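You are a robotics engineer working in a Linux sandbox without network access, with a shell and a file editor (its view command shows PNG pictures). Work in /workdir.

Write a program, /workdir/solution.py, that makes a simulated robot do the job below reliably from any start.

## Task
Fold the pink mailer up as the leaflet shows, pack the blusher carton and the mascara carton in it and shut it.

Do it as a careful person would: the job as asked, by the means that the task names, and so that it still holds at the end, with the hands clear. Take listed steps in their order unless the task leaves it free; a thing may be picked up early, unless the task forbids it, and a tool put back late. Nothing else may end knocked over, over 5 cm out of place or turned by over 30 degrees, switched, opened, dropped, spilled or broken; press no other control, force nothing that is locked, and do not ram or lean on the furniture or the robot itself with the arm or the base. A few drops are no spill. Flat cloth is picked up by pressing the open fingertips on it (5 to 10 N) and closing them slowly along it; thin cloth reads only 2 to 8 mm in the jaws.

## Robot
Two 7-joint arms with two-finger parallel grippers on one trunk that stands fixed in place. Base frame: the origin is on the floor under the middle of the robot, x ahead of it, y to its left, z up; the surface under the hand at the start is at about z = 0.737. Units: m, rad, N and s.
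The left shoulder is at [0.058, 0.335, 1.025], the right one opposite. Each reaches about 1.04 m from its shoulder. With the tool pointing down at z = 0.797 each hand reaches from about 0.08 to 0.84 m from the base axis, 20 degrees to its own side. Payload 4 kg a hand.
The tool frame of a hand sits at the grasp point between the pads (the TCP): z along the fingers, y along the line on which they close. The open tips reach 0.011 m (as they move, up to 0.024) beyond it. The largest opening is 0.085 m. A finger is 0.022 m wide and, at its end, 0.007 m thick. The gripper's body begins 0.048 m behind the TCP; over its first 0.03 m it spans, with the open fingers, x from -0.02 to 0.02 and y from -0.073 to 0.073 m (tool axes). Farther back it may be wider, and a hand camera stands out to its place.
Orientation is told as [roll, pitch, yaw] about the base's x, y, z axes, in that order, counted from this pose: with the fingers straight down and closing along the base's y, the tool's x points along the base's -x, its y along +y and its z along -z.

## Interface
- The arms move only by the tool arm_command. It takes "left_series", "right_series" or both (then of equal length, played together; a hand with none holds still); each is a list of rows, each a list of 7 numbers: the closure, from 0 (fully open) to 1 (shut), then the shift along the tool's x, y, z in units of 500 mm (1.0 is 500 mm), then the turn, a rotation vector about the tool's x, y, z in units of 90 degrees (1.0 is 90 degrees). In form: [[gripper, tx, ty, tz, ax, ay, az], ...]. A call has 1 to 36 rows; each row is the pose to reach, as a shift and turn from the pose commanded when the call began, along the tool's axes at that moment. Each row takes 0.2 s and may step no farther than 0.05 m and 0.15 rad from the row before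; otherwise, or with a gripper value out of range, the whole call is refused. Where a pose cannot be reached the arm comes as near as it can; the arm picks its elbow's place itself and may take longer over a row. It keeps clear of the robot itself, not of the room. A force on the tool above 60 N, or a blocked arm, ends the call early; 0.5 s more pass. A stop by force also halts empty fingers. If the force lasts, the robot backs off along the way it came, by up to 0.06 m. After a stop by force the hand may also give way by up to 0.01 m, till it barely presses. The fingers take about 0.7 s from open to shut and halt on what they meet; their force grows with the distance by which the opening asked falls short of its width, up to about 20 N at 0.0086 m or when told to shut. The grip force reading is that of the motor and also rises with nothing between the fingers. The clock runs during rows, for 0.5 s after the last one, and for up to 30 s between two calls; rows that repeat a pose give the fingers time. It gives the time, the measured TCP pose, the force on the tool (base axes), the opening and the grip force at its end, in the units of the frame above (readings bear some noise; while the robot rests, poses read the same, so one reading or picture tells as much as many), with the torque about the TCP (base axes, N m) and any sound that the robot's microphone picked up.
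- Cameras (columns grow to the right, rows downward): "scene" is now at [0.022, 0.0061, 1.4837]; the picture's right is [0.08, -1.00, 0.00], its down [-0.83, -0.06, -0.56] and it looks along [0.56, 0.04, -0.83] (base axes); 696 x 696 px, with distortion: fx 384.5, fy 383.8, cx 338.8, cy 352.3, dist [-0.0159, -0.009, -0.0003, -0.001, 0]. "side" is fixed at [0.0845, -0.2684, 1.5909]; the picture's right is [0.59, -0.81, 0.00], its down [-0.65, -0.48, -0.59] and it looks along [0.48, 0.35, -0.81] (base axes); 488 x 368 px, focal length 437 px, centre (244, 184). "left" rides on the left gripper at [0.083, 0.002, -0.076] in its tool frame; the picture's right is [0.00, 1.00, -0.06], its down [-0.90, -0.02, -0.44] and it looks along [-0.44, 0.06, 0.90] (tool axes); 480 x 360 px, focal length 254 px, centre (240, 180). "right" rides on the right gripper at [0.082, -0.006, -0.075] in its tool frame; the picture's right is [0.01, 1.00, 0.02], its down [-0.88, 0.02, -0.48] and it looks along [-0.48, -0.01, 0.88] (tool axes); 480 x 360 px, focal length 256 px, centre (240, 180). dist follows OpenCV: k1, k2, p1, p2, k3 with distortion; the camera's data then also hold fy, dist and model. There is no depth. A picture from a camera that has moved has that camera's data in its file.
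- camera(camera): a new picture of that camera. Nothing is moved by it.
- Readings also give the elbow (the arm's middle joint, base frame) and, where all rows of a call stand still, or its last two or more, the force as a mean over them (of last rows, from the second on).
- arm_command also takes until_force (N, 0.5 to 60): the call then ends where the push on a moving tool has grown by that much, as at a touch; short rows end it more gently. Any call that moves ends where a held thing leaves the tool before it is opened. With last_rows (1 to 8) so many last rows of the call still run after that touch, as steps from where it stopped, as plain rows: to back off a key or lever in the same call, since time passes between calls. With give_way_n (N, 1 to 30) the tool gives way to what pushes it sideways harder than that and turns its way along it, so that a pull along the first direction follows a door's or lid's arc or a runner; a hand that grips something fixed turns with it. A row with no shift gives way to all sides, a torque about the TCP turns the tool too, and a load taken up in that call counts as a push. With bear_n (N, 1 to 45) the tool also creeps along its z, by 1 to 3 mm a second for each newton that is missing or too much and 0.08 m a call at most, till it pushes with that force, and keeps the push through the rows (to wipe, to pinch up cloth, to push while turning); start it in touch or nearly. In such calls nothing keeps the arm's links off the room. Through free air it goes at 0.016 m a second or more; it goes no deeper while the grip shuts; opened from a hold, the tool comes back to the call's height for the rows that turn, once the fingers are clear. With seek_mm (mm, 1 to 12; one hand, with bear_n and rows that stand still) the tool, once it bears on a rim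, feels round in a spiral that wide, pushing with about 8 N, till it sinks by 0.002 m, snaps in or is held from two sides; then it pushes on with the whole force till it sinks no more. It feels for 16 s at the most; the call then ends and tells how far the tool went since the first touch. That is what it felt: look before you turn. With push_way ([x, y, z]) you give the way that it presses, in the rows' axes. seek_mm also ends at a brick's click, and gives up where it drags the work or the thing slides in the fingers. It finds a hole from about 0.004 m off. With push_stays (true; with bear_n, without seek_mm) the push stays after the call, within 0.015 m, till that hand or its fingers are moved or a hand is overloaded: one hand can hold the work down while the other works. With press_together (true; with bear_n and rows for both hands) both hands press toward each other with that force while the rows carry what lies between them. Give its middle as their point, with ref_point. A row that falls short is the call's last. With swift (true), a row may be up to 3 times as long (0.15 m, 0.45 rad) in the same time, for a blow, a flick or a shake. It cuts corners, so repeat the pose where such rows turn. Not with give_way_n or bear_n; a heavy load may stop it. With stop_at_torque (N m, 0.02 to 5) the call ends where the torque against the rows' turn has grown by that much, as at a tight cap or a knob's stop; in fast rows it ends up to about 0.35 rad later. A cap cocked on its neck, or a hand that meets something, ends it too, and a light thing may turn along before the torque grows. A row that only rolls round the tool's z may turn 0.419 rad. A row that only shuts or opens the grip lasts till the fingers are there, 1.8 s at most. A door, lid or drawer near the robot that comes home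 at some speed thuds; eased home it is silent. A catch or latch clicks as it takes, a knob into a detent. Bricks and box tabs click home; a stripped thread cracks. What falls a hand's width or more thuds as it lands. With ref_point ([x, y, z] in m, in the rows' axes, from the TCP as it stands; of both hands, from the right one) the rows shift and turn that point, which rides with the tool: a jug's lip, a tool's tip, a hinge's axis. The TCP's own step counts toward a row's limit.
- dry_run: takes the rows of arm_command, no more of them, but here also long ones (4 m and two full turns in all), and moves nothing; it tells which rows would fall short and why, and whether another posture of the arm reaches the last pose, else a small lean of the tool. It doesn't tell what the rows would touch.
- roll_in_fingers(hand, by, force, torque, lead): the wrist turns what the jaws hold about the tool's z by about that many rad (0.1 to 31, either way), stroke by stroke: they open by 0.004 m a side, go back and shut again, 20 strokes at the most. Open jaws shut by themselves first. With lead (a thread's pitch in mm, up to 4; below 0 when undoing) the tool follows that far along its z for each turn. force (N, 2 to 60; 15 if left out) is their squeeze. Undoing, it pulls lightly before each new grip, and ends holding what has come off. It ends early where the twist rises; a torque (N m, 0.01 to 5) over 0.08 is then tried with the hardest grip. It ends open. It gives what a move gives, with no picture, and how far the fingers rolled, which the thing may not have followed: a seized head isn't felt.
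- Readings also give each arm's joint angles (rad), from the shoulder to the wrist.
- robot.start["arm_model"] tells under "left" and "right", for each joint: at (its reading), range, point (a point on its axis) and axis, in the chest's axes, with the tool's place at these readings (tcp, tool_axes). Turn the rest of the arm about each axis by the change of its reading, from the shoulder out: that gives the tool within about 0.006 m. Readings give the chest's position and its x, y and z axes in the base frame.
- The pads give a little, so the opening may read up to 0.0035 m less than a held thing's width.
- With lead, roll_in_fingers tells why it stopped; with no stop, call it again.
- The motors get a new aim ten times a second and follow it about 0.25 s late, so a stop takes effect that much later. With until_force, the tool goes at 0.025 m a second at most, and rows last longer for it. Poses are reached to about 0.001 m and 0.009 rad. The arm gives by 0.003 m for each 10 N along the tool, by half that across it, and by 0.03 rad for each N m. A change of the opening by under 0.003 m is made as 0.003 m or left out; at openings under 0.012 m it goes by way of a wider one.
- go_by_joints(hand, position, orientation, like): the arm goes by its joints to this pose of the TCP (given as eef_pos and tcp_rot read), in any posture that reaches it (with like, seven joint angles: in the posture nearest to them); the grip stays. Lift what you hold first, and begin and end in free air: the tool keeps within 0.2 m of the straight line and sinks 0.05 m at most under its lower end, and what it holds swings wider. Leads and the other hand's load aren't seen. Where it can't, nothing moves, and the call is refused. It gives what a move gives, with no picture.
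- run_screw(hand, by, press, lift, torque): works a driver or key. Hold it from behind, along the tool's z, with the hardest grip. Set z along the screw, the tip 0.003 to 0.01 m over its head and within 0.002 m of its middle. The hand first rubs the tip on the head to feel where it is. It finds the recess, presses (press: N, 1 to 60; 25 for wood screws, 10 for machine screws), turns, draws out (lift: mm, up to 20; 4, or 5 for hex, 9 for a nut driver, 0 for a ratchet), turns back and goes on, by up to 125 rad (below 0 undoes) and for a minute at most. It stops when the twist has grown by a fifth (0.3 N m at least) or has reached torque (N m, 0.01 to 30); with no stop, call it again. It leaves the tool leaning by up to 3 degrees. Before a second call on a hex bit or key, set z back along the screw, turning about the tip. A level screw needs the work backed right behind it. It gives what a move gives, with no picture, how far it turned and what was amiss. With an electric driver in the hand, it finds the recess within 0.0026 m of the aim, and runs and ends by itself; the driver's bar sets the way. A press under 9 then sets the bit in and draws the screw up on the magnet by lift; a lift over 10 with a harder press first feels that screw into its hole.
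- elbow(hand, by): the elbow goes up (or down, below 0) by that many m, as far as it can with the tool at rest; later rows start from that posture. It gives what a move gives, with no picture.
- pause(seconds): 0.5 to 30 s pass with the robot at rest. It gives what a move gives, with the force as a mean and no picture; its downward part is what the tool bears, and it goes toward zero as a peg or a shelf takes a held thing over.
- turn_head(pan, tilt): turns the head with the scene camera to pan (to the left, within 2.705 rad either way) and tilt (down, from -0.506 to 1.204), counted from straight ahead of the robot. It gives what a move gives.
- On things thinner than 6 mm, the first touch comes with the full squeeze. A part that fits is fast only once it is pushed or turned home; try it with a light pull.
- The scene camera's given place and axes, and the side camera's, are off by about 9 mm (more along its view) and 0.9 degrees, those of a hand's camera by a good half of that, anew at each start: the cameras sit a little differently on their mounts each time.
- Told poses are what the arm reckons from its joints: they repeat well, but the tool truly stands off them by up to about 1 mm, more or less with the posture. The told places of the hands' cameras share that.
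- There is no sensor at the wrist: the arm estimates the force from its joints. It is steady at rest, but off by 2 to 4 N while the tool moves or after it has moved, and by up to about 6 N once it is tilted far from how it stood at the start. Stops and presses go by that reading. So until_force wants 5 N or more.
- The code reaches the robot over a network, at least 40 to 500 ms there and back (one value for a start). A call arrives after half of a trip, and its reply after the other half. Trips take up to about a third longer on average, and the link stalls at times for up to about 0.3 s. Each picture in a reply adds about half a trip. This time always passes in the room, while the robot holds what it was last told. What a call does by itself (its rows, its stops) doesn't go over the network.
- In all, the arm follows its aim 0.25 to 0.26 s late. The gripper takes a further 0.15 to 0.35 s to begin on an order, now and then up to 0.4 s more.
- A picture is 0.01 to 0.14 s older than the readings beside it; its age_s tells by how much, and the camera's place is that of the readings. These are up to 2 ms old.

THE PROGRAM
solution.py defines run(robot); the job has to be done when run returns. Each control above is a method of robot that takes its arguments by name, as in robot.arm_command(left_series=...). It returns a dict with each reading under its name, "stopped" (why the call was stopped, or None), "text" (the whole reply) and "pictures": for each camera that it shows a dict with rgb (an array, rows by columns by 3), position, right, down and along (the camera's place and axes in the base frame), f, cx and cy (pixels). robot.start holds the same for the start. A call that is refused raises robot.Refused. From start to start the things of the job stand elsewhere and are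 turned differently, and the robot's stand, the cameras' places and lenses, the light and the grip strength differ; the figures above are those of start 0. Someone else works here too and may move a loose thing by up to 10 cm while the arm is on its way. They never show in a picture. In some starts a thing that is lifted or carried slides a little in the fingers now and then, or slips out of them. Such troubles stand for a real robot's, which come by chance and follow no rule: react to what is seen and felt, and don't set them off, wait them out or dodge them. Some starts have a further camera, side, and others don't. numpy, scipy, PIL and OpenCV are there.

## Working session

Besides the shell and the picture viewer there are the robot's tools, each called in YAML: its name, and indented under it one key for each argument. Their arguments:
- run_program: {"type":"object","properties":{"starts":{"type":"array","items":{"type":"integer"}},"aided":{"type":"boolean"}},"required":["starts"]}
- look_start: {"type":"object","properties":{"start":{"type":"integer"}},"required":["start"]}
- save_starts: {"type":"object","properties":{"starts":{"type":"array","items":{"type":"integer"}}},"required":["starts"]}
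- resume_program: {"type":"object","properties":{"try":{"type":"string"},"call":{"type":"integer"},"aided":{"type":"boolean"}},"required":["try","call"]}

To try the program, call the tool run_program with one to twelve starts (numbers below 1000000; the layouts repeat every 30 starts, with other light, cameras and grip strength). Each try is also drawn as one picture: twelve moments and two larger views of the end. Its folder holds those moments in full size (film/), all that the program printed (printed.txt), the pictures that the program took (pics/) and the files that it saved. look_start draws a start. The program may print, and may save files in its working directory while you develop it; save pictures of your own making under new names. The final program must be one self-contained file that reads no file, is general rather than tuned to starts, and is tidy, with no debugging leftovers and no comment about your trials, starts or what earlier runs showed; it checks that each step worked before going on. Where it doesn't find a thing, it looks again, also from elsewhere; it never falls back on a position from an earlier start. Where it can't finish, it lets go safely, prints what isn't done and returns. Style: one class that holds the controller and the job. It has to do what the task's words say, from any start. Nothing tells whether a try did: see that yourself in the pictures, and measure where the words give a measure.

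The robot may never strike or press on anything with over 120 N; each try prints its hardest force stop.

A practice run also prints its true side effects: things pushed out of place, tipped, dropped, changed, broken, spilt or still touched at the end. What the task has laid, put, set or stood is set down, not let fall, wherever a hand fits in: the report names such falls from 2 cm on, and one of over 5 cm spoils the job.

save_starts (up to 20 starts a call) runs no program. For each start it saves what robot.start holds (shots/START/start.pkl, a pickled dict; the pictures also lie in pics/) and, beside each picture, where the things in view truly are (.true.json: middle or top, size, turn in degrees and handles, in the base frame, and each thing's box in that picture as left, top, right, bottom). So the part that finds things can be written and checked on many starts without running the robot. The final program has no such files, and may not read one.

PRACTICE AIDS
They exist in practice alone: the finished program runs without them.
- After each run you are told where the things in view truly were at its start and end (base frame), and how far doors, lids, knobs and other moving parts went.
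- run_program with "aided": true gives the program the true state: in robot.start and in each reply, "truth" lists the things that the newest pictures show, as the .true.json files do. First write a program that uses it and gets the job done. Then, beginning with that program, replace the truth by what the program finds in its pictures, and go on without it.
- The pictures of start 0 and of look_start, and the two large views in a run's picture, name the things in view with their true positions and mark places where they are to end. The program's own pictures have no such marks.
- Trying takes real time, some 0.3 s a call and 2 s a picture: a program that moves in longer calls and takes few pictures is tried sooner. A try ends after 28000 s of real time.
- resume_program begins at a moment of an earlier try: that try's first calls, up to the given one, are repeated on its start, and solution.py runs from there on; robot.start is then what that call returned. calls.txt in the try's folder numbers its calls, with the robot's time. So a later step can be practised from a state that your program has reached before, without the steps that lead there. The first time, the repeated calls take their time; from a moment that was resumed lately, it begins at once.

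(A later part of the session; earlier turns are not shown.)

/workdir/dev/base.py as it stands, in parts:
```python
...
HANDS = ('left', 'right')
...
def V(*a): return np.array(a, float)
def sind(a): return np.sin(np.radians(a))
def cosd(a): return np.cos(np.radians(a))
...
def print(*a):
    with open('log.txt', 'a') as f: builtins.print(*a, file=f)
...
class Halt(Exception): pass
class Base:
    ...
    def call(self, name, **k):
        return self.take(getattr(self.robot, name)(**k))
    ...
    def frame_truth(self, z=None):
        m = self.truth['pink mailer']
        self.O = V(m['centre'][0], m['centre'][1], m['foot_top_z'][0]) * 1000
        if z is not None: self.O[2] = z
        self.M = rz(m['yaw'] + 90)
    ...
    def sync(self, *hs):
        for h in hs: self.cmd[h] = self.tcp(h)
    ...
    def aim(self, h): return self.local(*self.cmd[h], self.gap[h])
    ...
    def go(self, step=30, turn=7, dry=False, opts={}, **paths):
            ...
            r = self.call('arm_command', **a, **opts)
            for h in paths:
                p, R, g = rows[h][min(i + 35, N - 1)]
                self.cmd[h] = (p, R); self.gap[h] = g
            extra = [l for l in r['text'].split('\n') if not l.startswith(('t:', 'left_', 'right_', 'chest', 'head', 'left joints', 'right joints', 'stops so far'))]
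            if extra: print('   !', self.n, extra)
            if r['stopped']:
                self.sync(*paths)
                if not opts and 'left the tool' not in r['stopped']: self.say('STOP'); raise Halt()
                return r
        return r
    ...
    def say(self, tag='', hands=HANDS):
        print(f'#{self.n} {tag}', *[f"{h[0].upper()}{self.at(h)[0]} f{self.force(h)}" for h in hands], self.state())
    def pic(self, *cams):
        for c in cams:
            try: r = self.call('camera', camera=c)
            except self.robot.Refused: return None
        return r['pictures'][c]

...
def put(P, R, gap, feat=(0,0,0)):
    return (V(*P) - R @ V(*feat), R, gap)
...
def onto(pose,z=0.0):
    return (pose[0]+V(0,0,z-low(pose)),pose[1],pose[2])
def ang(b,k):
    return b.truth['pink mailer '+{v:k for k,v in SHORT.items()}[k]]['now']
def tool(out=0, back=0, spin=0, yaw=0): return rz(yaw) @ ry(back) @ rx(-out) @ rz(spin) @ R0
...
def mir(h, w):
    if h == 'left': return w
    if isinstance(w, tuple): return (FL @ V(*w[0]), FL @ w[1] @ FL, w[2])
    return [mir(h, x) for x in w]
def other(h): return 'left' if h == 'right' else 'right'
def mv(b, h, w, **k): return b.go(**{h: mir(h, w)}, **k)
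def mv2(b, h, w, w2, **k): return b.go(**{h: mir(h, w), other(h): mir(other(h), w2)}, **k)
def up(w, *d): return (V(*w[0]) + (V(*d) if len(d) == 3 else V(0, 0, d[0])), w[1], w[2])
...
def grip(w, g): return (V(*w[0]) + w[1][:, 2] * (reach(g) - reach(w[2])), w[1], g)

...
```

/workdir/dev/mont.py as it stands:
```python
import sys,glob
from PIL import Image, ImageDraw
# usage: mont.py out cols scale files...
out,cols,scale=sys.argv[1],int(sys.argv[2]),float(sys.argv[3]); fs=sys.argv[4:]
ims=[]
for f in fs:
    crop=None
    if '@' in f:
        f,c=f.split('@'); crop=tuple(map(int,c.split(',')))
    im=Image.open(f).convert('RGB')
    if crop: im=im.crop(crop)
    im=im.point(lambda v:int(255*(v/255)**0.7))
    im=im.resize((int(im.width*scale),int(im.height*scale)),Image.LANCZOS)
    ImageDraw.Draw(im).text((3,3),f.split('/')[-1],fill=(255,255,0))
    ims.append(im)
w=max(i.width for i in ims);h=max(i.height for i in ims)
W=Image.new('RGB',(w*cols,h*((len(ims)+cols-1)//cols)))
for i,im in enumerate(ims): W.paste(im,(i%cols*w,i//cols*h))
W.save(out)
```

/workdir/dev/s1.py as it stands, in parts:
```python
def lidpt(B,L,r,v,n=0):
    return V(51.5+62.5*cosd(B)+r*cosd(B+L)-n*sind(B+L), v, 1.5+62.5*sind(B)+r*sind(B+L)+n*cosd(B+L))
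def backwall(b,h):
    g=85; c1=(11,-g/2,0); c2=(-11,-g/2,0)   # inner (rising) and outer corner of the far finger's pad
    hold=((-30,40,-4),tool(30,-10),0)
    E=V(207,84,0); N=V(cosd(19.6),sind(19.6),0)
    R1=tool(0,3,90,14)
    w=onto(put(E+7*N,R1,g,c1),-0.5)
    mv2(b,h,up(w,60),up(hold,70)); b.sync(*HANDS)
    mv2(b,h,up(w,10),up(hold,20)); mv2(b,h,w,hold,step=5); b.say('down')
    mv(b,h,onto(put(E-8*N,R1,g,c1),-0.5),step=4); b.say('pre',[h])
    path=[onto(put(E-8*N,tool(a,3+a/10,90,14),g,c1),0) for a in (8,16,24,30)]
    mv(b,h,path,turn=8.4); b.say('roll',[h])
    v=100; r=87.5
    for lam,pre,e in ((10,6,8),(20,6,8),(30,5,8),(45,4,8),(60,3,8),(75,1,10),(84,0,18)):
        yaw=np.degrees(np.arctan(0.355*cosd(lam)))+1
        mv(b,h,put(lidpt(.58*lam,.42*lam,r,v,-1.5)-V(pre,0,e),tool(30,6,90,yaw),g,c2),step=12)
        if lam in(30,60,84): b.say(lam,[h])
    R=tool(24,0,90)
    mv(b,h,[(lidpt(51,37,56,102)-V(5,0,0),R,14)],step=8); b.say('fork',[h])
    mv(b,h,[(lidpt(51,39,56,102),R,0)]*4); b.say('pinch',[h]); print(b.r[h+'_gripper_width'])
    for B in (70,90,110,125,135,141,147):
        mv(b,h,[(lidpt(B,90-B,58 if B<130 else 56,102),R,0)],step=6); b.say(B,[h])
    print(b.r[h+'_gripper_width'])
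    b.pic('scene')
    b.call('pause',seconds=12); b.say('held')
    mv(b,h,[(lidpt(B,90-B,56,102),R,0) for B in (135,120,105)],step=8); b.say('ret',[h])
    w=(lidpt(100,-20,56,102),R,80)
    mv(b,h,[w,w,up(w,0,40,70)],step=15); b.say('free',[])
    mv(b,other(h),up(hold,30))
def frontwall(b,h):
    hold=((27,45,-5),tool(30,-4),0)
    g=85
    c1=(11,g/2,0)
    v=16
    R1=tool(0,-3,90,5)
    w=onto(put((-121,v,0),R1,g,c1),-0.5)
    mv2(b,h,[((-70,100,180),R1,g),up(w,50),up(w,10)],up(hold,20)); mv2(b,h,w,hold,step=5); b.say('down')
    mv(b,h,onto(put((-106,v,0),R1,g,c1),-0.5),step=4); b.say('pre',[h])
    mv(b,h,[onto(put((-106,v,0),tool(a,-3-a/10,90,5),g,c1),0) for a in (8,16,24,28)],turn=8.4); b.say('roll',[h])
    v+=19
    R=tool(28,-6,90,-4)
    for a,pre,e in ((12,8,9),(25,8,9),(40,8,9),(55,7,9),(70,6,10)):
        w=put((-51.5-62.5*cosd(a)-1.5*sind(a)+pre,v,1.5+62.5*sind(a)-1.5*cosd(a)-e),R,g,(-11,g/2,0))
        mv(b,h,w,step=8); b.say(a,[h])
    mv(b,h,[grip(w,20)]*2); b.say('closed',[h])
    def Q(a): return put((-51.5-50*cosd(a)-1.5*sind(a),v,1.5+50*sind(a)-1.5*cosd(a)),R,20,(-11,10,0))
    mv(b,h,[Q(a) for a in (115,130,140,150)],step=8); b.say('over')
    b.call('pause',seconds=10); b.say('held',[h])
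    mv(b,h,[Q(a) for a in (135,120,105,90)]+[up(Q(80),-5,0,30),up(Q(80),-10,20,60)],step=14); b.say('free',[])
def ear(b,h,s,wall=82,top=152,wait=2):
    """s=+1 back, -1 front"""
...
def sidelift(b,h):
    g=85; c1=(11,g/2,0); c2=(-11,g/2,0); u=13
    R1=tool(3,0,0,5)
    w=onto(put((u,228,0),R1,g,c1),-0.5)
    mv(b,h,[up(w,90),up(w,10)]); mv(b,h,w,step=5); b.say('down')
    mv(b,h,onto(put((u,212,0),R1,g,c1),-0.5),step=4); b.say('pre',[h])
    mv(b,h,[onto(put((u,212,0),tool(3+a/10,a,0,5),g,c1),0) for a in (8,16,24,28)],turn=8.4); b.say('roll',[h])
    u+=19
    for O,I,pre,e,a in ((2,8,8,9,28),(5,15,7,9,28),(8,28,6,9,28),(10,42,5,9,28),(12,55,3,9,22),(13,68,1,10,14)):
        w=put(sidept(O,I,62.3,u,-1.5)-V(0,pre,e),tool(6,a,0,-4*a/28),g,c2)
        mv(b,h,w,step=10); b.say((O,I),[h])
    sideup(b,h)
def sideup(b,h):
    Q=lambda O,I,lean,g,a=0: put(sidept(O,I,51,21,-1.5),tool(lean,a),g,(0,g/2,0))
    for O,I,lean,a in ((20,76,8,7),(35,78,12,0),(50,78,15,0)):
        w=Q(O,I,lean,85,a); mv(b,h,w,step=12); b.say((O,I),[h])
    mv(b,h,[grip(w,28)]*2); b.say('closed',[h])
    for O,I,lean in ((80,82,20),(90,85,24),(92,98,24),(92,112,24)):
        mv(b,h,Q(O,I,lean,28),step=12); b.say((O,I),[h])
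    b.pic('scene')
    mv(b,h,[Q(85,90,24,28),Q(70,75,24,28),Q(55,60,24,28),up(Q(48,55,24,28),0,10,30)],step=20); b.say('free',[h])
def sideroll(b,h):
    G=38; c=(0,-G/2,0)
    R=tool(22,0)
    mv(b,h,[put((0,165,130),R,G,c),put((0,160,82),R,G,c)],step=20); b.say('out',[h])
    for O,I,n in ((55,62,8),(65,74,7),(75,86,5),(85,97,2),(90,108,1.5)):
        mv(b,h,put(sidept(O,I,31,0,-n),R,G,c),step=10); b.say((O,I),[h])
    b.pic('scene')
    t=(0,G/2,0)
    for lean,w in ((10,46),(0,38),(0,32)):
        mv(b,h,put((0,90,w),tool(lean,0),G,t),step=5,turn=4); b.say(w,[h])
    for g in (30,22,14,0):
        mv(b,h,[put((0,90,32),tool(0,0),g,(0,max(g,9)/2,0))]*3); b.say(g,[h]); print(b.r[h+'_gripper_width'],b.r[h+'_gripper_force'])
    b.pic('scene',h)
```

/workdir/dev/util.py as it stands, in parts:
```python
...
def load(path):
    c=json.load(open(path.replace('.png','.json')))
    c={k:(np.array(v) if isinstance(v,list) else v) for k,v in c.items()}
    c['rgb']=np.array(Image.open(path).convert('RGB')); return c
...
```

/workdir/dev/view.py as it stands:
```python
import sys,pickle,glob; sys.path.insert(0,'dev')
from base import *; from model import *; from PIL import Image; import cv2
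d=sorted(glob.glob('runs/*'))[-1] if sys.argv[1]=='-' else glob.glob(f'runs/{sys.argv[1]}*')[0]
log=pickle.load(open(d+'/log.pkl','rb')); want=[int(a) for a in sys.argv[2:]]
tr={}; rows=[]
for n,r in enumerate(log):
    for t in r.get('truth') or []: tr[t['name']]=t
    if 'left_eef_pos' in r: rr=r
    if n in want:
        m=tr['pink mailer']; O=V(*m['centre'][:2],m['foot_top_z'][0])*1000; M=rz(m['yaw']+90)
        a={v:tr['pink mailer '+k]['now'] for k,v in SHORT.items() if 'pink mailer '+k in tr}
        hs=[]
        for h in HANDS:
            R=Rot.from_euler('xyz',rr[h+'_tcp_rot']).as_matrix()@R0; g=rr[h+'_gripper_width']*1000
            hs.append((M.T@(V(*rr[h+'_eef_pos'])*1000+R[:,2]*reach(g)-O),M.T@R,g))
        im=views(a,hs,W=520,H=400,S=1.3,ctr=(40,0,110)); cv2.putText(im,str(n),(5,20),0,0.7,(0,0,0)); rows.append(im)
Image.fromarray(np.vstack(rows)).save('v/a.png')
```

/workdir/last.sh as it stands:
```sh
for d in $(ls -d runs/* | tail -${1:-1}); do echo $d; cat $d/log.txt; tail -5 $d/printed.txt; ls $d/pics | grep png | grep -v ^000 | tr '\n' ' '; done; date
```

```bash
cd /workdir; sh last.sh
```

```text
runs/019_start18
#2 (20, 76) R[  21.5 -102.9   85.8] f[ 1.4 -3.   1.1] B=73 lFE=89 rFE=86 lBE=87 rBE=85 rO=17 rT=65 rI=14 | box [0.  0.  1.7] y0 t0
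#3 (35, 78) R[ 20.7 -79.2 100.6] f[1.8 0.2 0.4] rO=33 rT=67 | box [0.  0.  1.7] y0 t0
#4 (50, 78) R[ 20.6 -55.7 108.7] f[ 0.4 -2.6  0.2] LID=-28 rI=12 | box [0.  0.  1.7] y0 t0
#5 closed R[ 20.5 -52.   96.1] f[ 1.3 -0.1  1.6] rO=64 rT=73 | box [0.  0.  1.7] y0 t0
#6 (80, 82) R[ 20.4 -32.6  90.2] f[ 0.3 -1.4  2.2] rO=77 | box [0.  0.  1.7] y0 t0
#7 (90, 85) R[ 20.7 -19.   79.9] f[ 1.  -1.7  3. ] rFE=88 rBE=89 rO=85 rT=78 | box [0.  0.  1.7] y0 t0
#8 (92, 98) R[ 20.3 -16.6  64.2] f[ 2.5 -0.1  3.2] F=75 rBE=93 rO=87 rT=70 rI=37 | box [0.  0.  1.7] y0 t0
#9 (92, 112) R[ 20.5 -19.9  50.6] f[1.8 0.3 4. ] rBE=90 rT=67 rI=57 | box [0.  0.  1.7] y0 t0
#11 free R[  20.8 -117.8  141.2] f[0.6 0.2 0.3] rBE=85 rT=42 rI=28 | box [0.  0.  1.7] y0 t0
#13 out R[  -0.6 -177.4   74.7] f[0.1 0.4 0.5] rFE=86 rO=45 | box [0.  0.  1.7] y0 t0
#14 (55, 62) R[  -0.  -133.5   83.5] f[1.8 0.1 1.5] rO=49 | box [0.  0.  1.7] y0 t0
#15 (65, 74) R[  -0.3 -110.7   82.8] f[ 1.1 -1.   2.3] rO=60 rT=48 rI=30 | box [0.  0.  1.7] y0 t0
#16 (75, 86) R[ -0.5 -89.7  74. ] f[2.2 0.1 2. ] rO=70 rT=55 rI=35 | box [0.  0.  1.7] y0 t0
#17 (85, 97) R[ -0.4 -74.1  61.5] f[ 1.3 -0.6  7.1] rFE=105 rBE=105 rO=94 rI=36 | box [0.  0.  1.7] y0 t0
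#18 (90, 108) R[ -0.6 -72.9  53.3] f[-1.2 -6.8 10.6] rFE=122 rBE=121 rO=97 rT=62 rI=49 | box [0.  0.  1.7] y0 t0
#20 46 R[ -0.3 -72.9  55.5] f[-1.6 -5.6 16. ] rI=52 | box [0.  0.  1.7] y0 t0
#21 38 R[ -0.2 -71.   56.8] f[-7.8 -9.6 41.8] rFE=124 | box [0.  0.  1.7] y0 t0
#22 32 R[ -0.3 -68.8  49.1] f[-3.8 -0.7 22.4] F=74 rFE=120 | box [0.  0.  1.7] y0 t0
#23 30 R[ -0.5 -69.2  48.7] f[-2.7  4.8 19.9] rFE=119 rBE=119 rI=54 | box [0.  0.  1.7] y0 t0
0.0724 14.0
#24 22 R[  0.4 -71.4  48.6] f[-2.   8.4 19.8] rFE=114 rT=60 rI=56 | box [ 0.2 -2.   1.7] y0 t0
0.072 12.9
#25 14 R[  0.5 -82.4  45.3] f[-0.9 -3.  17.2] B=71 rFE=98 rBE=98 rO=92 rT=56 rI=90 | box [ 0.4 -3.   1.7] y0 t0
0.0655 13.3
#26 0 R[  0.6 -83.4  45.1] f[-0.7  1.1 14.2] rT=54 rI=95 | box [ 0.4 -3.   1.7] y0 t0
0.0655 9.6
121_scene.png 131_scene.png 133_scene.png 141_scene.png 150_scene.png 151_right.png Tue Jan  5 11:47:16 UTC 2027
```

```bash
cd /workdir; d=runs/019_start18; python3 - <<'E'
import pickle
L=pickle.load(open('/workdir/runs/019_start18/log.pkl','rb'))
for i,r in enumerate(L):
    if 'right_gripper_width' in r: print(i,r['right_gripper_width'],r['right_gripper_force'],end=' | ')
E
python3 dev/mont.py v/b.png 3 2.2 $d/pics/141_scene.png@280,240,540,470 $d/pics/150_scene.png@280,240,540,470 $d/pics/151_right.png@110,130,370,360; python3 dev/view.py - 16 17 21
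```

```text
0 0.0851 0.1 | 2 0.0851 0.6 | 3 0.0851 0.1 | 4 0.0851 0.4 | 5 0.0283 0.5 | 6 0.0283 0.1 | 7 0.0283 0.0 | 8 0.0283 0.0 | 9 0.0283 0.0 | 11 0.0283 0.0 | 13 0.0388 0.0 | 14 0.0388 0.0 | 15 0.0388 0.1 | 16 0.0388 0.2 | 17 0.0405 0.5 | 18 0.0431 5.1 | 20 0.0428 4.9 | 21 0.0456 19.5 | 22 0.072 17.0 | 23 0.0724 14.0 | 24 0.072 12.9 | 25 0.0655 13.3 | 26 0.0655 9.6 | 
```

View /workdir/v/b.png

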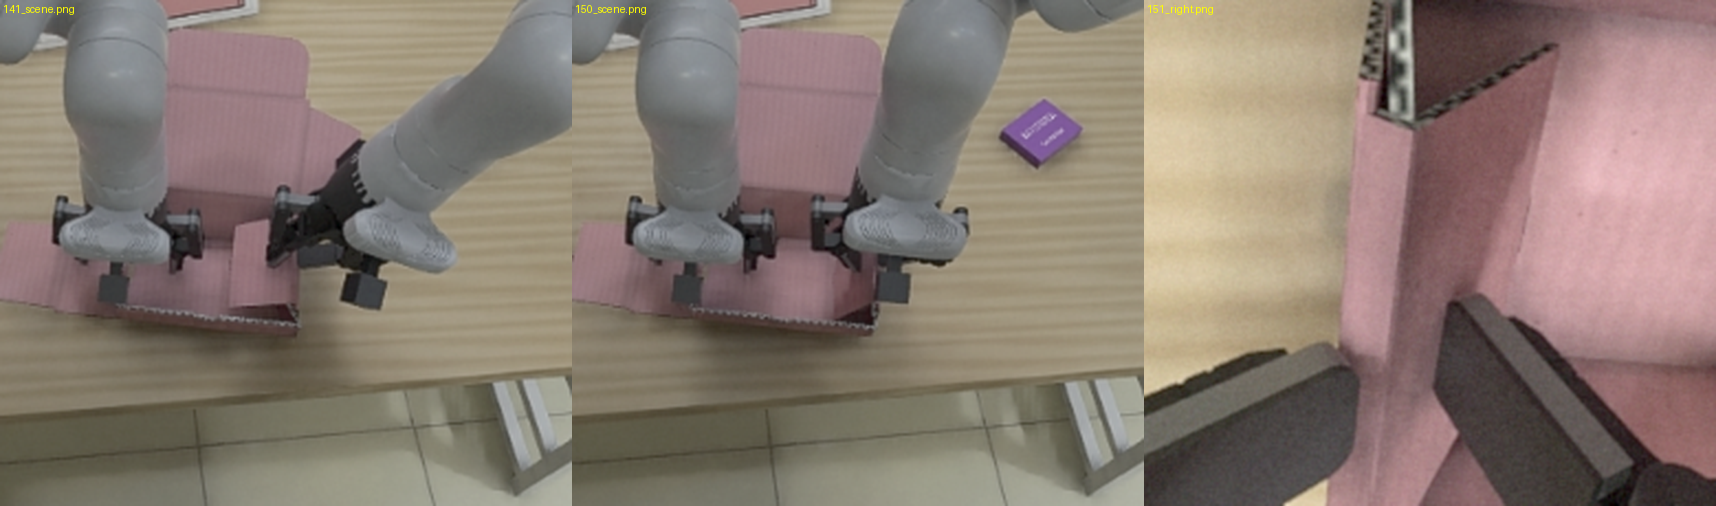

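```bash
cd /workdir; python3 - <<'E'
s=open('dev/s1.py').read()
s=s[:s.index("def sideroll")]+'''def sideroll(b,h):
    lead=lambda v,w,g: put((0,v,w),tool(30,0),g,(0,-g/2,0))
    mv(b,h,[lead(150,130,60),lead(145,88,60)],step=20); b.say('out',[h])
    for v,w in ((110,92),(75,85),(48,72)):
        mv(b,h,lead(v,w,60),step=10); b.say((v,w),[h])
    mv(b,h,[lead(48,72,g) for g in (56,52,48,44,40) for _ in (0,1)]); b.say('gap',[h])
    b.pic(h)
    tr=lambda lean,e,g: put((0,89.5,65),tool(lean,0),g,(0,max(g,9)/2,-e))
    for lean in (15,0):
        mv(b,h,[tr(lean+7,15,40),tr(lean,15,40)],turn=4); b.say(lean,[h])
    b.pic(h)
    for gs in ((36,32,28),(24,20,16)):
        mv(b,h,[tr(0,15+(40-g)/2,g) for g in gs for _ in (0,1)]); b.say(gs,[h]); print(b.r[h+'_gripper_width'],b.r[h+'_gripper_force'])
    b.pic(h)
    mv(b,h,[tr(0,27,0)]*3); b.say('shut',[h]); print(b.r[h+'_gripper_width'],b.r[h+'_gripper_force'])
    b.pic(h)
    mv(b,h,[tr(0,27,26)]*3); b.say('open',[h])
    mv(b,h,tr(0,45,26),step=6); mv(b,h,[tr(0,45,0)]*3); b.say('shut',[h]); print(b.r[h+'_gripper_width'],b.r[h+'_gripper_force'])
    mv(b,h,[tr(0,45,50)]*3); b.say('open',[h])
    b.pic('scene',h)
'''
open('dev/s1.py','w').write(s)
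E
cat > dev/e9.py <<'E'
def main(b):
    b.pic('scene')
    b.frame_truth(748.3)
    sideroll(b,'right')
E
cat dev/base.py dev/s1.py dev/e9.py > solution.py
```

```text
(no output)
```

resume_program:
  try: "019_start18"
  call: 102
  aided: true

```text
start 18: the program ran to its end; ended at 199 s after 21 calls; force stops 0; side effects: mailer is still touched; mailer right side is still touched; mailer right inner is still touched; mailer left side is still touched; picture: runs/020_start18/film.png
truly, at the start (base frame, m): pink mailer middle [0.404, -0.059, 0.75], turned -92.0 degrees; blusher carton middle [0.593, -0.36, 0.757], turned -52.0 degrees; pink mailer inside top [0.408, -0.059, 0.752], turned -92.0 degrees; mascara carton middle [0.501, 0.312, 0.758], turned 134.0 degrees; pink mailer right back ear middle [0.483, -0.169, 0.75], turned to 0.0 degrees (shut 90.0, open 0.0); pink mailer right lid wing middle [0.565, -0.164, 0.75], turned to 0.0 degrees (shut 90.0, open 0.0); pink mailer right wall top middle [0.4, -0.214, 0.75], turned to -0.0 degrees (shut 90.0, open 0.0); pink mailer left inner wall middle [0.409, 0.129, 0.75], turned to -0.0 degrees (shut 90.0, open 0.0); pink mailer right outer wall middle [0.401, -0.179, 0.75], turned to -0.0 degrees (shut 90.0, open 0.0); pink mailer right inner wall middle [0.399, -0.248, 0.75], turned to -0.0 degrees (shut 90.0, open 0.0); pink mailer left wall top middle [0.408, 0.096, 0.75], turned to -0.0 degrees (shut 90.0, open 0.0); pink mailer left back ear middle [0.488, 0.046, 0.75], turned to 0.0 degrees (shut 90.0, open 0.0); pink mailer left lid wing middle [0.571, 0.036, 0.75], turned to 0.0 degrees (shut 90.0, open 0.0); pink mailer back wall middle [0.487, -0.062, 0.75], turned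 to -0.0 degrees (shut 90.0, open 0.0); pink mailer left outer wall middle [0.407, 0.061, 0.75], turned to -0.0 degrees (shut 90.0, open 0.0); pink mailer lid middle [0.568, -0.064, 0.75], turned to -0.0 degrees (shut 90.0, open 0.0)
truly, at the end (base frame, m): pink mailer middle [0.408, -0.058, 0.75], turned -97.0 degrees; blusher carton middle [0.593, -0.36, 0.757], turned -52.0 degrees; pink mailer inside top [0.412, -0.058, 0.752], turned -97.0 degrees; mascara carton middle [0.501, 0.312, 0.758], turned 134.0 degrees; pink mailer right inner wall middle [0.4, -0.121, 0.796], turned to 89.1 degrees (shut 90.0, open 0.0); pink mailer right outer wall middle [0.397, -0.146, 0.782], turned to 88.4 degrees (shut 90.0, open 0.0); pink mailer right wall top middle [0.398, -0.145, 0.816], turned to 49.2 degrees (shut 90.0, open 0.0); pink mailer left back ear middle [0.457, 0.023, 0.785], turned to 87.3 degrees (shut 90.0, open 0.0); pink mailer left outer wall middle [0.423, 0.061, 0.75], turned to -0.0 degrees (shut 90.0, open 0.0); pink mailer right back ear middle [0.435, -0.147, 0.786], turned to 88.9 degrees (shut 90.0, open 0.0); pink mailer right front ear middle [0.361, -0.138, 0.785], turned to 89.0 degrees (shut 90.0, open 0.0); pink mailer left front ear middle [0.382, 0.031, 0.785], turned to 88.8 degrees (shut 90.0, open 0.0); pink mailer left wall top middle [0.427, 0.096, 0.75], turned to 0.1 degrees (shut 90.0, open 0.0); pink mailer back wall middle [0.468, -0.065, 0.781], turned to 74.1 degrees (shut 90.0, open 0.0); pink mailer front wall middle [0.35, -0.051, 0.781], turned to 75.8 degrees (shut 90.0, open 0.0); pink mailer left inner wall middle [0.432, 0.13, 0.75], turned to 0.0 degrees (shut 90.0, open 0.0)
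truly, parts that move: pink mailer right back ear turns from 90 (shut) to 0 (open) degrees: 0 at the start, 0 to 104.8 on the way, 88.9 at the end; pink mailer right lid wing turns from 90 (shut) to 0 (open) degrees: 0 at the start, -1.5 to 0 on the way, -1.5 at the end; pink mailer right wall top turns from 90 (shut) to 0 (open) degrees: -0 at the start, -0 to 78.3 on the way, 49.2 at the end; pink mailer left inner wall turns from 90 (shut) to 0 (open) degrees: -0 at the start, -0 to -0 on the way, 0 at the end; pink mailer right outer wall turns from 90 (shut) to 0 (open) degrees: -0 at the start, -0 to 93.4 on the way, 88.4 at the end; pink mailer right inner wall turns from 90 (shut) to 0 (open) degrees: -0 at the start, -0 to 122.6 on the way, 89.1 at the end; pink mailer left wall top turns from 90 (shut) to 0 (open) degrees: -0 at the start, -0 to 0.1 on the way, 0.1 at the end; pink mailer left back ear turns from 90 (shut) to 0 (open) degrees: 0 at the start, 0 to 87.3 on the way, 87.3 at the end
```

```bash
cd /workdir; sh last.sh; d=$(ls -d runs/*|tail -1); python3 dev/mont.py v/b.png 3 1 $(ls $d/pics/1*_right.png) $(ls $d/pics/*scene.png|tail -1)@150,160,630,520
```

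```text
runs/020_start18
#2 out R[  -0.4 -170.9   72.1] f[0.6 0.1 1.3] F=75 B=74 lFE=89 rFE=86 lBE=87 rBE=85 rO=45 rT=42 rI=28 | box [0.  0.  1.7] y0 t0
#3 (110, 92) R[  -0.  -136.4   76.4] f[ 0.8 -1.2  2. ] rO=51 rT=44 | box [0.  0.  1.7] y0 t0
#4 (75, 85) R[  -0.5 -101.3   69.3] f[ 1.3 -0.5  1.3] rO=68 rT=53 rI=33 | box [0.  0.  1.7] y0 t0
#5 (48, 72) R[ -0.6 -74.3  56.4] f[ 1.8 -1.   2.5] rFE=88 rBE=88 rO=85 rT=57 rI=36 | box [0.  0.  1.7] y0 t0
#6 gap R[ -0.6 -67.4  60. ] f[ 0.7 -3.2 -0.2] rFE=101 rBE=102 rO=93 rT=53 rI=38 | box [0.  0.  3.7] y0 t1
#8 15 R[ -0.2 -67.   55.5] f[-0.1 -1.6  1.5] rFE=104 rBE=105 rT=60 rI=41 | box [0.  0.  1.7] y0 t0
#9 0 R[ -0.4 -69.5  50.4] f[ 0.1 -0.7  2.5] rFE=101 rBE=102 rT=66 rI=52 | box [0.  0.  1.7] y0 t0
   ! 11 ['stopped in row 6 (right hand): the held thing left the tool; the commanded pose is now the measured one']
#11 (36, 32, 28) R[ -0.1 -74.9  46. ] f[-0.5  0.7  2.9] rFE=95 rBE=95 rO=90 rT=63 rI=75 | box [0.  0.  1.7] y0 t0
0.0289 1.6
#12 (24, 20, 16) R[  0.1 -80.9  43.2] f[-2.1  0.  15.5] rFE=91 rBE=91 rT=55 rI=103 | box [0.  0.  1.7] y0 t0
0.0181 8.3
#14 shut R[  0.6 -82.9  42.6] f[-1.7  3.  10.1] rT=51 rI=114 | box [ 0.1 -1.   1.7] y0 t0
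0.0148 30.1
#16 open R[  0.1 -77.3  37.9] f[ 0.2 -0.4  1. ] rFE=89 rT=56 rI=94 | box [ 0.1 -1.   1.7] y0 t0
#18 shut R[  0.1 -87.7  20.1] f[-0.4 -0.8  4.9] rT=54 rI=123 | box [-0.5 -4.1  1.7] y0 t0
0.0116 26.7
#19 open R[  0.5 -64.5  20.3] f[ 0.2 -0.7  0.4] rBE=89 rO=88 rT=49 rI=89 | box [0.  0.  1.7] y0 t0
135_scene.png 141_right.png 145_right.png 148_right.png 150_right.png 156_scene.png 157_right.png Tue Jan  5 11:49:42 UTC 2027
```

View /workdir/v/b.png

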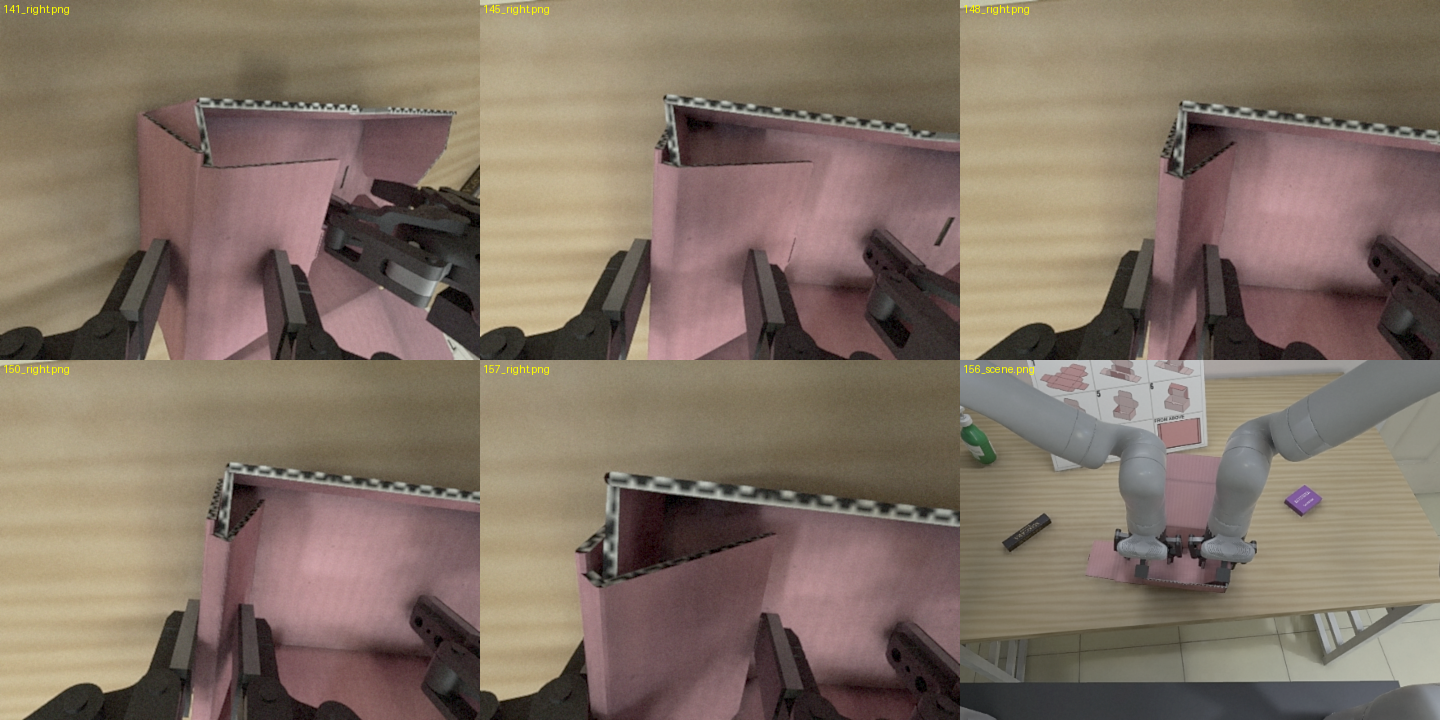

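```bash
cd /workdir
python3 - <<'E'
s=open('dev/s1.py').read()
a=s.index("def backwall"); z=s.index("def frontwall")
s=s[:a]+'''def backwall(b,h):
    g=85; c1=(11,-g/2,0); c2=(-11,-g/2,0)   # inner (rising) and outer corner of the far finger's pad
    hold=((-34,50,-5),tool(0,-12),85)
    E=V(207,84,0); N=V(cosd(19.6),sind(19.6),0)
    R1=tool(0,3,90,14)
    w=onto(put(E+7*N,R1,g,c1),-0.5)
    mv2(b,h,up(w,60),up(hold,70)); b.sync(*HANDS)
    mv2(b,h,up(w,12),up(hold,22)); mv2(b,h,w,hold,step=5); b.say('down')
    mv(b,h,onto(put(E-8*N,R1,g,c1),-0.5),step=4)
    path=[onto(put(E-8*N,tool(a,3+a/10,90,14),g,c1),0) for a in (8,16,24,30)]
    mv(b,h,path,turn=8.4); b.say('roll',[h])
    v=100; r=87.5; path=[]
    for B,L,pre,e in ((6,4,6,9),(12,8,6,9),(19,11,5,9),(33,12,4,9),(48,12,3,9),(63,12,2,9),(75,12,0,9),(84,12,0,10)):
        yaw=np.degrees(np.arctan(0.355*cosd(B+L)))+3
        path.append(put(lidpt(B,L,r,v,-1.5)-V(pre,0,e),tool(30,6,90,yaw),g,c2))
    mv(b,h,path,step=12); b.say('up',[h])
    R=tool(30,0,90)
    mv(b,h,put(lidpt(86,8,56,102,-2),R,g,(0,-g/2,0)),step=10); b.say('deep',[h])
    mv(b,h,[put(lidpt(86,6,56,102,-2),R,g,(0,-g/2,0)) for g in (75,65,55,45,35,25,15,15)]); b.say('fork',[h])
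    mv(b,h,[(lidpt(88,2,56,102),R,0)]*3); b.say('pinch',[h])
    for B in (110,125,135,145,152,158):
        mv(b,h,[(lidpt(B,90-B,56,102),R,0)],step=6); b.say(B,[h])
    b.pic('scene')
    b.call('pause',seconds=20); b.say('held')
    mv(b,h,[(lidpt(B,90-B,56,102),R,0) for B in (145,135,120,105)],step=8)
    w=(lidpt(100,-20,56,102),R,80)
    mv(b,h,[w,w,up(w,0,40,70)],step=15); b.say('free',[])
    mv(b,other(h),up(hold,120))
'''+s[z:]
s=s.replace("hold=((27,45,-5),tool(30,-4),0)","hold=((27,32,-5),tool(30,-4),0)")
s=s.replace("mv2(b,h,[((-70,100,180),R1,g),up(w,50),up(w,10)],up(hold,20))","mv2(b,h,[((-70,100,180),R1,g),up(w,50),up(w,12)],[up(hold,-15,70,160),up(hold,0,15,70),up(hold,22)])")
s=s.replace("        mv(b,h,w,step=8); b.say(a,[h])\n    mv(b,h,[grip(w,20)]*2)","        path.append(w)\n    mv(b,h,path,step=8)\n    mv(b,h,[grip(w,20)]*2)").replace("    R=tool(28,-6,90,-4)\n","    R=tool(28,-6,90,-4); path=[]\n")
s=s.replace("(115,130,140,150)","(115,130,140,150,159)").replace("b.call('pause',seconds=10)","b.call('pause',seconds=20)").replace("[Q(a) for a in (135,120,105,90)]","[Q(a) for a in (148,135,120,105,90)]")
s=s.replace("s*90","s*95")
s=s.replace("""        mv(b,h,w,step=10); b.say((O,I),[h])
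    sideup""","""        path.append(w)
    mv(b,h,path,step=10); b.say('lift',[h])
    sideup""").replace("    u+=19\n","    u+=19; path=[]\n")
s=s.replace("""    for O,I,lean,a in ((20,76,8,7),(35,78,12,0),(50,78,15,0)):
        w=Q(O,I,lean,85,a); mv(b,h,w,step=12); b.say((O,I),[h])
""","""    path=[Q(O,I,lean,85,a) for O,I,lean,a in ((20,76,8,7),(35,78,12,0),(50,78,15,0))]; w=path[-1]
    mv(b,h,path,step=10); b.say('up',[h])
""")
s=s.replace("""    for O,I,lean in ((80,82,20),(90,85,24),(92,98,24),(92,112,24)):
        mv(b,h,Q(O,I,lean,28),step=12); b.say((O,I),[h])
    b.pic('scene')
""","""    mv(b,h,[Q(O,I,lean,28) for O,I,lean in ((80,82,20),(90,85,24),(92,98,24),(92,112,24))],step=8); b.say('over',[h])
""")
s=s[:s.index("def sideroll")]+'''def sideroll(b,h):
    lead=lambda v,w,g: put((0,v,w),tool(30,0),g,(0,-g/2,0))
    mv(b,h,[lead(150,130,60),lead(145,88,60)],step=20)
    mv(b,h,[lead(v,w,60) for v,w in ((110,92),(75,85),(50,72))],step=10); b.say('in',[h])
    mv(b,h,[lead(50,72,g) for g in (56,52,48,44,40) for _ in (0,1)]); b.say('gap',[h])
    tr=lambda lean,e,g,v=91: put((0,v,65),tool(lean,0),g,(0,max(g,9)/2,-e))
    mv(b,h,[tr(a,15,40) for a in (22,15,7,0)],turn=4); b.say('upright',[h])
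    for gs in ((36,32,28),(24,20,16)):
        mv(b,h,[tr(0,15+(40-g)*0.7,g) for g in gs for _ in (0,1)]); b.say(gs,[h])
    mv(b,h,[tr(0,32,0,89.5)]*3); b.say('shut',[h]); print(b.r[h+'_gripper_width'],b.r[h+'_gripper_force'])
    b.pic(h)
    mv(b,h,[tr(0,32,26)]*3); b.say('open',[h])
    mv(b,h,tr(0,48,26),step=6); mv(b,h,[tr(0,50,0,89.5)]*3); b.say('shut',[h]); print(b.r[h+'_gripper_width'],b.r[h+'_gripper_force'])
    mv(b,h,[((0,85,20),tool(),85)]*3); b.say('open',[h])
    b.pic(h)
def look(b):
    b.pic('scene'); b.frame_truth(b.O[2])
def straddle(b,h):
    hold=((10,85,-4),tool(0,-3),85)
    mv(b,h,[up(hold,100),up(hold,20)]); mv(b,h,hold,step=5)
def away(b,h):
    p,R,g=mir(h,b.aim(h))
    mv(b,h,[(p-R[:,2]*(100-p[2])/-R[2,2] if p[2]<100 else p,R,g),((-30,150,115),tool(30,0),g)])
'''
open('dev/s1.py','w').write(s)
s=open('dev/base.py').read()
s=s.replace("""                if not opts and 'left the tool' not in r['stopped']: self.say('STOP'); raise Halt()
""","""                if 'left the tool' in r['stopped']: return self.go(**{h: w[-1] for h, w in paths.items()})
                if not opts: self.say('STOP'); raise Halt()
""")
open('dev/base.py','w').write(s)
E
cat > dev/e10.py <<'E'
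def main(b):
    b.frame_truth()
    backwall(b,'right'); look(b)
    frontwall(b,'left'); look(b)
    if min(ang(b,'F'),ang(b,'B'))<60: return
    ear(b,'left',-1,88); ear(b,'left',1,88); away(b,'right'); look(b)
    straddle(b,'left')
    ear(b,'right',-1,88); ear(b,'right',1,88); look(b)
    sidelift(b,'right'); look(b)
    sideroll(b,'right'); look(b)
E
cat dev/base.py dev/s1.py dev/e10.py > solution.py
```

```text
(no output)
```

run_program:
  starts: [18]
  aided: true

```text
start 18: the program ran to its end; ended at 188 s after 76 calls; force stops 0; side effects: mailer is still touched; mailer right inner is still touched; mailer left side is still touched; picture: runs/021_start18/film.png
truly, at the start (base frame, m): pink mailer middle [0.404, -0.059, 0.75], turned -92.0 degrees; blusher carton middle [0.593, -0.36, 0.757], turned -52.0 degrees; pink mailer inside top [0.408, -0.059, 0.752], turned -92.0 degrees; mascara carton middle [0.501, 0.312, 0.758], turned 134.0 degrees; pink mailer right back ear middle [0.483, -0.169, 0.75], turned to 0.0 degrees (shut 90.0, open 0.0); pink mailer right lid wing middle [0.565, -0.164, 0.75], turned to 0.0 degrees (shut 90.0, open 0.0); pink mailer right wall top middle [0.4, -0.214, 0.75], turned to -0.0 degrees (shut 90.0, open 0.0); pink mailer left inner wall middle [0.409, 0.129, 0.75], turned to -0.0 degrees (shut 90.0, open 0.0); pink mailer right outer wall middle [0.401, -0.179, 0.75], turned to -0.0 degrees (shut 90.0, open 0.0); pink mailer right inner wall middle [0.399, -0.248, 0.75], turned to -0.0 degrees (shut 90.0, open 0.0); pink mailer left wall top middle [0.408, 0.096, 0.75], turned to -0.0 degrees (shut 90.0, open 0.0); pink mailer left back ear middle [0.488, 0.046, 0.75], turned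 to 0.0 degrees (shut 90.0, open 0.0); pink mailer left lid wing middle [0.571, 0.036, 0.75], turned to 0.0 degrees (shut 90.0, open 0.0); pink mailer back wall middle [0.487, -0.062, 0.75], turned to -0.0 degrees (shut 90.0, open 0.0); pink mailer left outer wall middle [0.407, 0.061, 0.75], turned to -0.0 degrees (shut 90.0, open 0.0); pink mailer lid middle [0.568, -0.064, 0.75], turned to -0.0 degrees (shut 90.0, open 0.0)
truly, at the end (base frame, m): pink mailer middle [0.406, -0.064, 0.75], turned -95.0 degrees; blusher carton middle [0.593, -0.36, 0.757], turned -52.0 degrees; pink mailer inside top [0.41, -0.064, 0.752], turned -95.0 degrees; mascara carton middle [0.501, 0.312, 0.758], turned 134.0 degrees; pink mailer right outer wall middle [0.399, -0.153, 0.782], turned to 87.4 degrees (shut 90.0, open 0.0); pink mailer right inner wall middle [0.401, -0.129, 0.795], turned to 85.5 degrees (shut 90.0, open 0.0); pink mailer left back ear middle [0.45, 0.021, 0.785], turned to 81.5 degrees (shut 90.0, open 0.0); pink mailer right front ear middle [0.365, -0.146, 0.784], turned to 88.8 degrees (shut 90.0, open 0.0); pink mailer right back ear middle [0.435, -0.152, 0.785], turned to 88.7 degrees (shut 90.0, open 0.0); pink mailer right wall top middle [0.399, -0.152, 0.816], turned to 54.8 degrees (shut 90.0, open 0.0); pink mailer left outer wall middle [0.416, 0.056, 0.75], turned to -0.0 degrees (shut 90.0, open 0.0); pink mailer left front ear middle [0.379, 0.027, 0.784], turned to 82.0 degrees (shut 90.0, open 0.0); pink mailer left wall top middle [0.419, 0.09, 0.75], turned to 0.1 degrees (shut 90.0, open 0.0); pink mailer back wall middle [0.464, -0.069, 0.781], turned to 77.6 degrees (shut 90.0, open 0.0); pink mailer front wall middle [0.35, -0.059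, 0.781], turned to 80.1 degrees (shut 90.0, open 0.0); pink mailer left inner wall middle [0.422, 0.124, 0.75], turned to -0.0 degrees (shut 90.0, open 0.0)
truly, parts that move: pink mailer right back ear turns from 90 (shut) to 0 (open) degrees: 0 at the start, -40.3 to 144 on the way, 88.7 at the end; pink mailer right lid wing turns from 90 (shut) to 0 (open) degrees: 0 at the start, -2.5 to 5 on the way, -0.2 at the end; pink mailer right wall top turns from 90 (shut) to 0 (open) degrees: -0 at the start, -0 to 74.2 on the way, 54.8 at the end; pink mailer left inner wall turns from 90 (shut) to 0 (open) degrees: -0 at the start, -0 to -0 on the way, -0 at the end; pink mailer right outer wall turns from 90 (shut) to 0 (open) degrees: -0 at the start, -0 to 90.6 on the way, 87.4 at the end; pink mailer right inner wall turns from 90 (shut) to 0 (open) degrees: -0 at the start, -0 to 119.1 on the way, 85.5 at the end; pink mailer left wall top turns from 90 (shut) to 0 (open) degrees: -0 at the start, -0 to 0.1 on the way, 0.1 at the end; pink mailer left back ear turns from 90 (shut) to 0 (open) degrees: 0 at the start, -40.3 to 146.6 on the way, 81.5 at the end
```

```bash
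cd /workdir; sh last.sh
```

```text
runs/021_start18
#3 down L[-33.3  49.5   4.7] f[-2.7  2.5 18.8] R[169.4 -86.4   2.7] f[ 0.1 -0.7  0.6]  | box [0. 0. 1.] y0 t0
#5 roll R[159.5 -83.   12. ] f[ 7.8 -0.8 -0.3] B=3 LID=3 rW=-2 | box [-1. -1.  1.] y0 t0
#6 up R[  8.7 -89.5 151.5] f[ 3.5 -1.1  2. ] B=85 LID=9 rW=5 | box [ 0. -1.  1.] y0 t0
#7 deep R[  11.4 -101.6  120. ] f[ 3.4 -0.5  3.2] LID=6 rW=3 | box [ 0. -1.  1.] y0 t0
#8 fork R[  48.8 -101.8  119.8] f[ 1.6 -0.3  0.2]  | box [ 0. -1.  2.] y0 t0
#9 pinch R[  54.3 -101.9  119.9] f[ 4.7 -3.1  0.1] LID=4 rW=0 | box [ 0. -1.  2.] y0 t0
#10 110 R[  34.4 -102.5  117.9] f[ 6.9 -2.2  2. ] B=102 LID=-10 | box [-1. -1.  1.] y0 t0
#11 125 R[  19.2 -102.6  112.6] f[ 4.6 -2.1  8.4] B=117 LID=-24 | box [-1. -1.  1.] y0 t0
#12 135 R[   9.  -102.5  105.3] f[ 2.6 -1.5  8.6] B=129 LID=-38 | box [-1. -1.  1.] y0 t0
#13 145 R[   1.8 -102.5   98. ] f[ 2.  -1.8 12.9] B=139 LID=-47 lBE=-6 rBE=-6 | box [-1. -1.  1.] y0 t0
#14 152 R[  -1.2 -102.6   93.8] f[ 3.  -3.6 19.9] B=143 LID=-52 lBE=-17 rBE=-17 | box [-1. -1.  1.] y0 t0
#15 158 R[  -2.7 -102.3   90.3] f[ 2.1 -2.2 23.9] B=147 LID=-57 lBE=-28 rBE=-28 | box [-1. -1.  1.] y0 t0
#17 held L[-33.7  49.1   4.7] f[-3.8  2.7 19.2] R[  -3.8 -102.3   87.8] f[ 2.6 -2.3 17.9] B=150 LID=-60 lBE=-40 rBE=-40 | box [-1. -1.  1.] y0 t0
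#19 free B=86 LID=-28 lBE=-21 | box [ 0. -1.  1.] y0 t0
#23 down L[-79.7  30.4   1.9] f[ 0.2 -0.3 -0.3] R[ 27.3 -31.7   4.2] f[-0.1 -3.3 24.6] rBE=-21 | box [0. 0. 1.] y0 t0
#24 pre L[-69.8  31.6   2.1] f[-7.4  2.2  2.2]  | box [2.  0.1 1. ] y0 t0
#25 roll L[-67.2  30.5   9.5] f[-4.4  1.1 -1.5] F=8 | box [3.  0.1 1. ] y-1 t0
#27 closed L[-27.8  17.   47.8] f[-3.5  0.7  1.2] F=105 B=84 | box [4.  0.1 1. ] y-1 t0
#28 over L[ 3.  21.8 35.1] f[-5.9 -1.  12.1] R[ 31.3 -30.5   4.1] f[ 6.5  0.4 21.9] F=143 lFE=-17 rFE=-17 | box [5.9 2.2 1. ] y-3 t0
#29 held L[ 3.9 22.1 33. ] f[-3.7 -2.9  8. ] F=147 lFE=-28 rFE=-28 | box [5.9 2.2 1. ] y-3 t0
#30 free F=88 lFE=-13 rFE=-13 | box [5.9 2.2 1. ] y-3 t0
#32 behind L[-95.2 122.   18.7] f[-0.5 -1.8 -3.8]  | box [0. 0. 1.] y0 t0
#33 top L[-25.   61.6  17.8] f[-0.  -2.9 -3.4] F=84 lFE=147 | box [0. 0. 1.] y0 t0
#35 ear F=82 lFE=82 | box [0. 0. 1.] y0 t0
#36 behind L[ 94.6 121.6  19.4] f[-0.8 -3.2 -3.4]  | box [0. 0. 1.] y0 t0
#37 top L[25.  61.3 17.2] f[-2.1 -2.2 -2.4] B=80 lBE=147 | box [0. 0. 1.] y0 t0
#39 ear B=79 lBE=82 | box [0. 0. 1.] y0 t0
#44 behind R[ -94.8 -122.4   18.6] f[ 2.9 -0.8 -1. ]  | box [0. 0. 1.] y0 t0
#45 top R[-25.  -62.2  17.4] f[ 3.7 -1.3  2.9] rFE=149 | box [1.  0.1 1. ] y0 t0
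#47 ear rFE=84 | box [1.  0.1 1. ] y0 t0
#48 behind R[  95.4 -121.9   19.5] f[ 0.1 -0.5  1.8]  | box [1.  0.1 1. ] y0 t0
#49 top R[ 25.4 -62.7  16.4] f[ 1.  -0.8  1.3] rBE=144 | box [1.  0.1 1. ] y0 t0
#51 ear rBE=81 | box [1.  0.1 1. ] y0 t0
#54 down L[10.  84.1  2.9] f[-0.9  1.3 15. ] R[  27.9 -187.4    2.5] f[-0.5  0.6  3.5]  | box [0. 0. 1.] y0 t0
#55 pre R[  28.8 -175.7    1.9] f[ 0.9 -7.3  2.9]  | box [-0.1  1.   1. ] y0 t0
#56 roll R[  29.1 -174.4    9.2] f[-0.2 -5.8  2.3] B=75 rO=2 rT=2 rI=2 | box [-0.2  2.   1. ] y0 t0
#57 lift R[  21.2 -121.    80. ] f[-1.9 -0.3  0.1] rO=15 rT=49 rI=14 | box [-0.1  1.   1. ] y0 t0
#58 up R[ 21.8 -55.3 107.6] f[ 1.  -2.6  1.4] LID=-29 rT=68 rI=12 | box [-0.1  1.   1. ] y0 t0
#59 closed R[ 21.7 -52.6  95.4] f[ 1.8 -2.1  1.7] rO=62 rT=74 | box [-0.1  1.   1. ] y0 t0
#60 over R[ 21.6 -20.5  50.2] f[1.2 0.7 3.9] rFE=88 rBE=88 rO=86 rT=57 rI=70 | box [-0.1  1.   1. ] y0 t0
#61 free R[  21.4 -118.7  140.3] f[1.6 1.2 0.7] rBE=81 rT=41 rI=35 | box [-0.1  1.   1. ] y0 t0
#64 in R[  0.6 -76.4  56.8] f[ 2.9 -1.4  2.6] rFE=86 rBE=85 rO=76 rT=56 rI=45 | box [0. 0. 1.] y0 t0
#65 gap R[  0.8 -69.   60.9] f[-0.2 -2.2 -1.3] rFE=91 rBE=93 rO=91 rT=49 rI=43 | box [0. 0. 3.] y0 t1
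#66 upright R[  0.7 -71.8  49.9] f[ 1.9 -1.1  1.4] rFE=89 rBE=89 rO=87 rT=67 rI=55 | box [0. 0. 1.] y0 t0
#67 (36, 32, 28) R[  0.9 -77.3  42.4] f[-0.3  0.9  3.4] rI=76 | box [0. 0. 1.] y0 t0
#68 (24, 20, 16) R[  1.2 -81.4  37. ] f[-1.8  1.7 12.7] rO=89 rT=62 rI=103 | box [0. 0. 1.] y0 t0
#69 shut R[  0.9 -84.9  35.2] f[-0.7  1.4  9.2] rI=118 | box [0. 0. 1.] y0 t0
0.0091 31.4
#71 open R[ -0.1 -78.6  32.8] f[0.2 0.9 1. ] rT=58 rI=98 | box [0. 0. 1.] y0 t0
#73 shut R[  0.7 -86.5  14.7] f[ 0.1 -0.7  0.7] B=77 rT=61 rI=119 | box [ 0.2 -2.   1. ] y0 t0
0.0091 35.6
#74 open R[  0.6 -85.8  19.2] f[0.9 1.7 2.5] rO=87 rT=55 rI=86 | box [ 0.2 -2.   1. ] y0 t0
020_scene.png 027_scene.png 040_scene.png 053_scene.png 067_scene.png 079_scene.png 088_right.png 094_right.png 095_scene.png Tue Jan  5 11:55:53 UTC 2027
```

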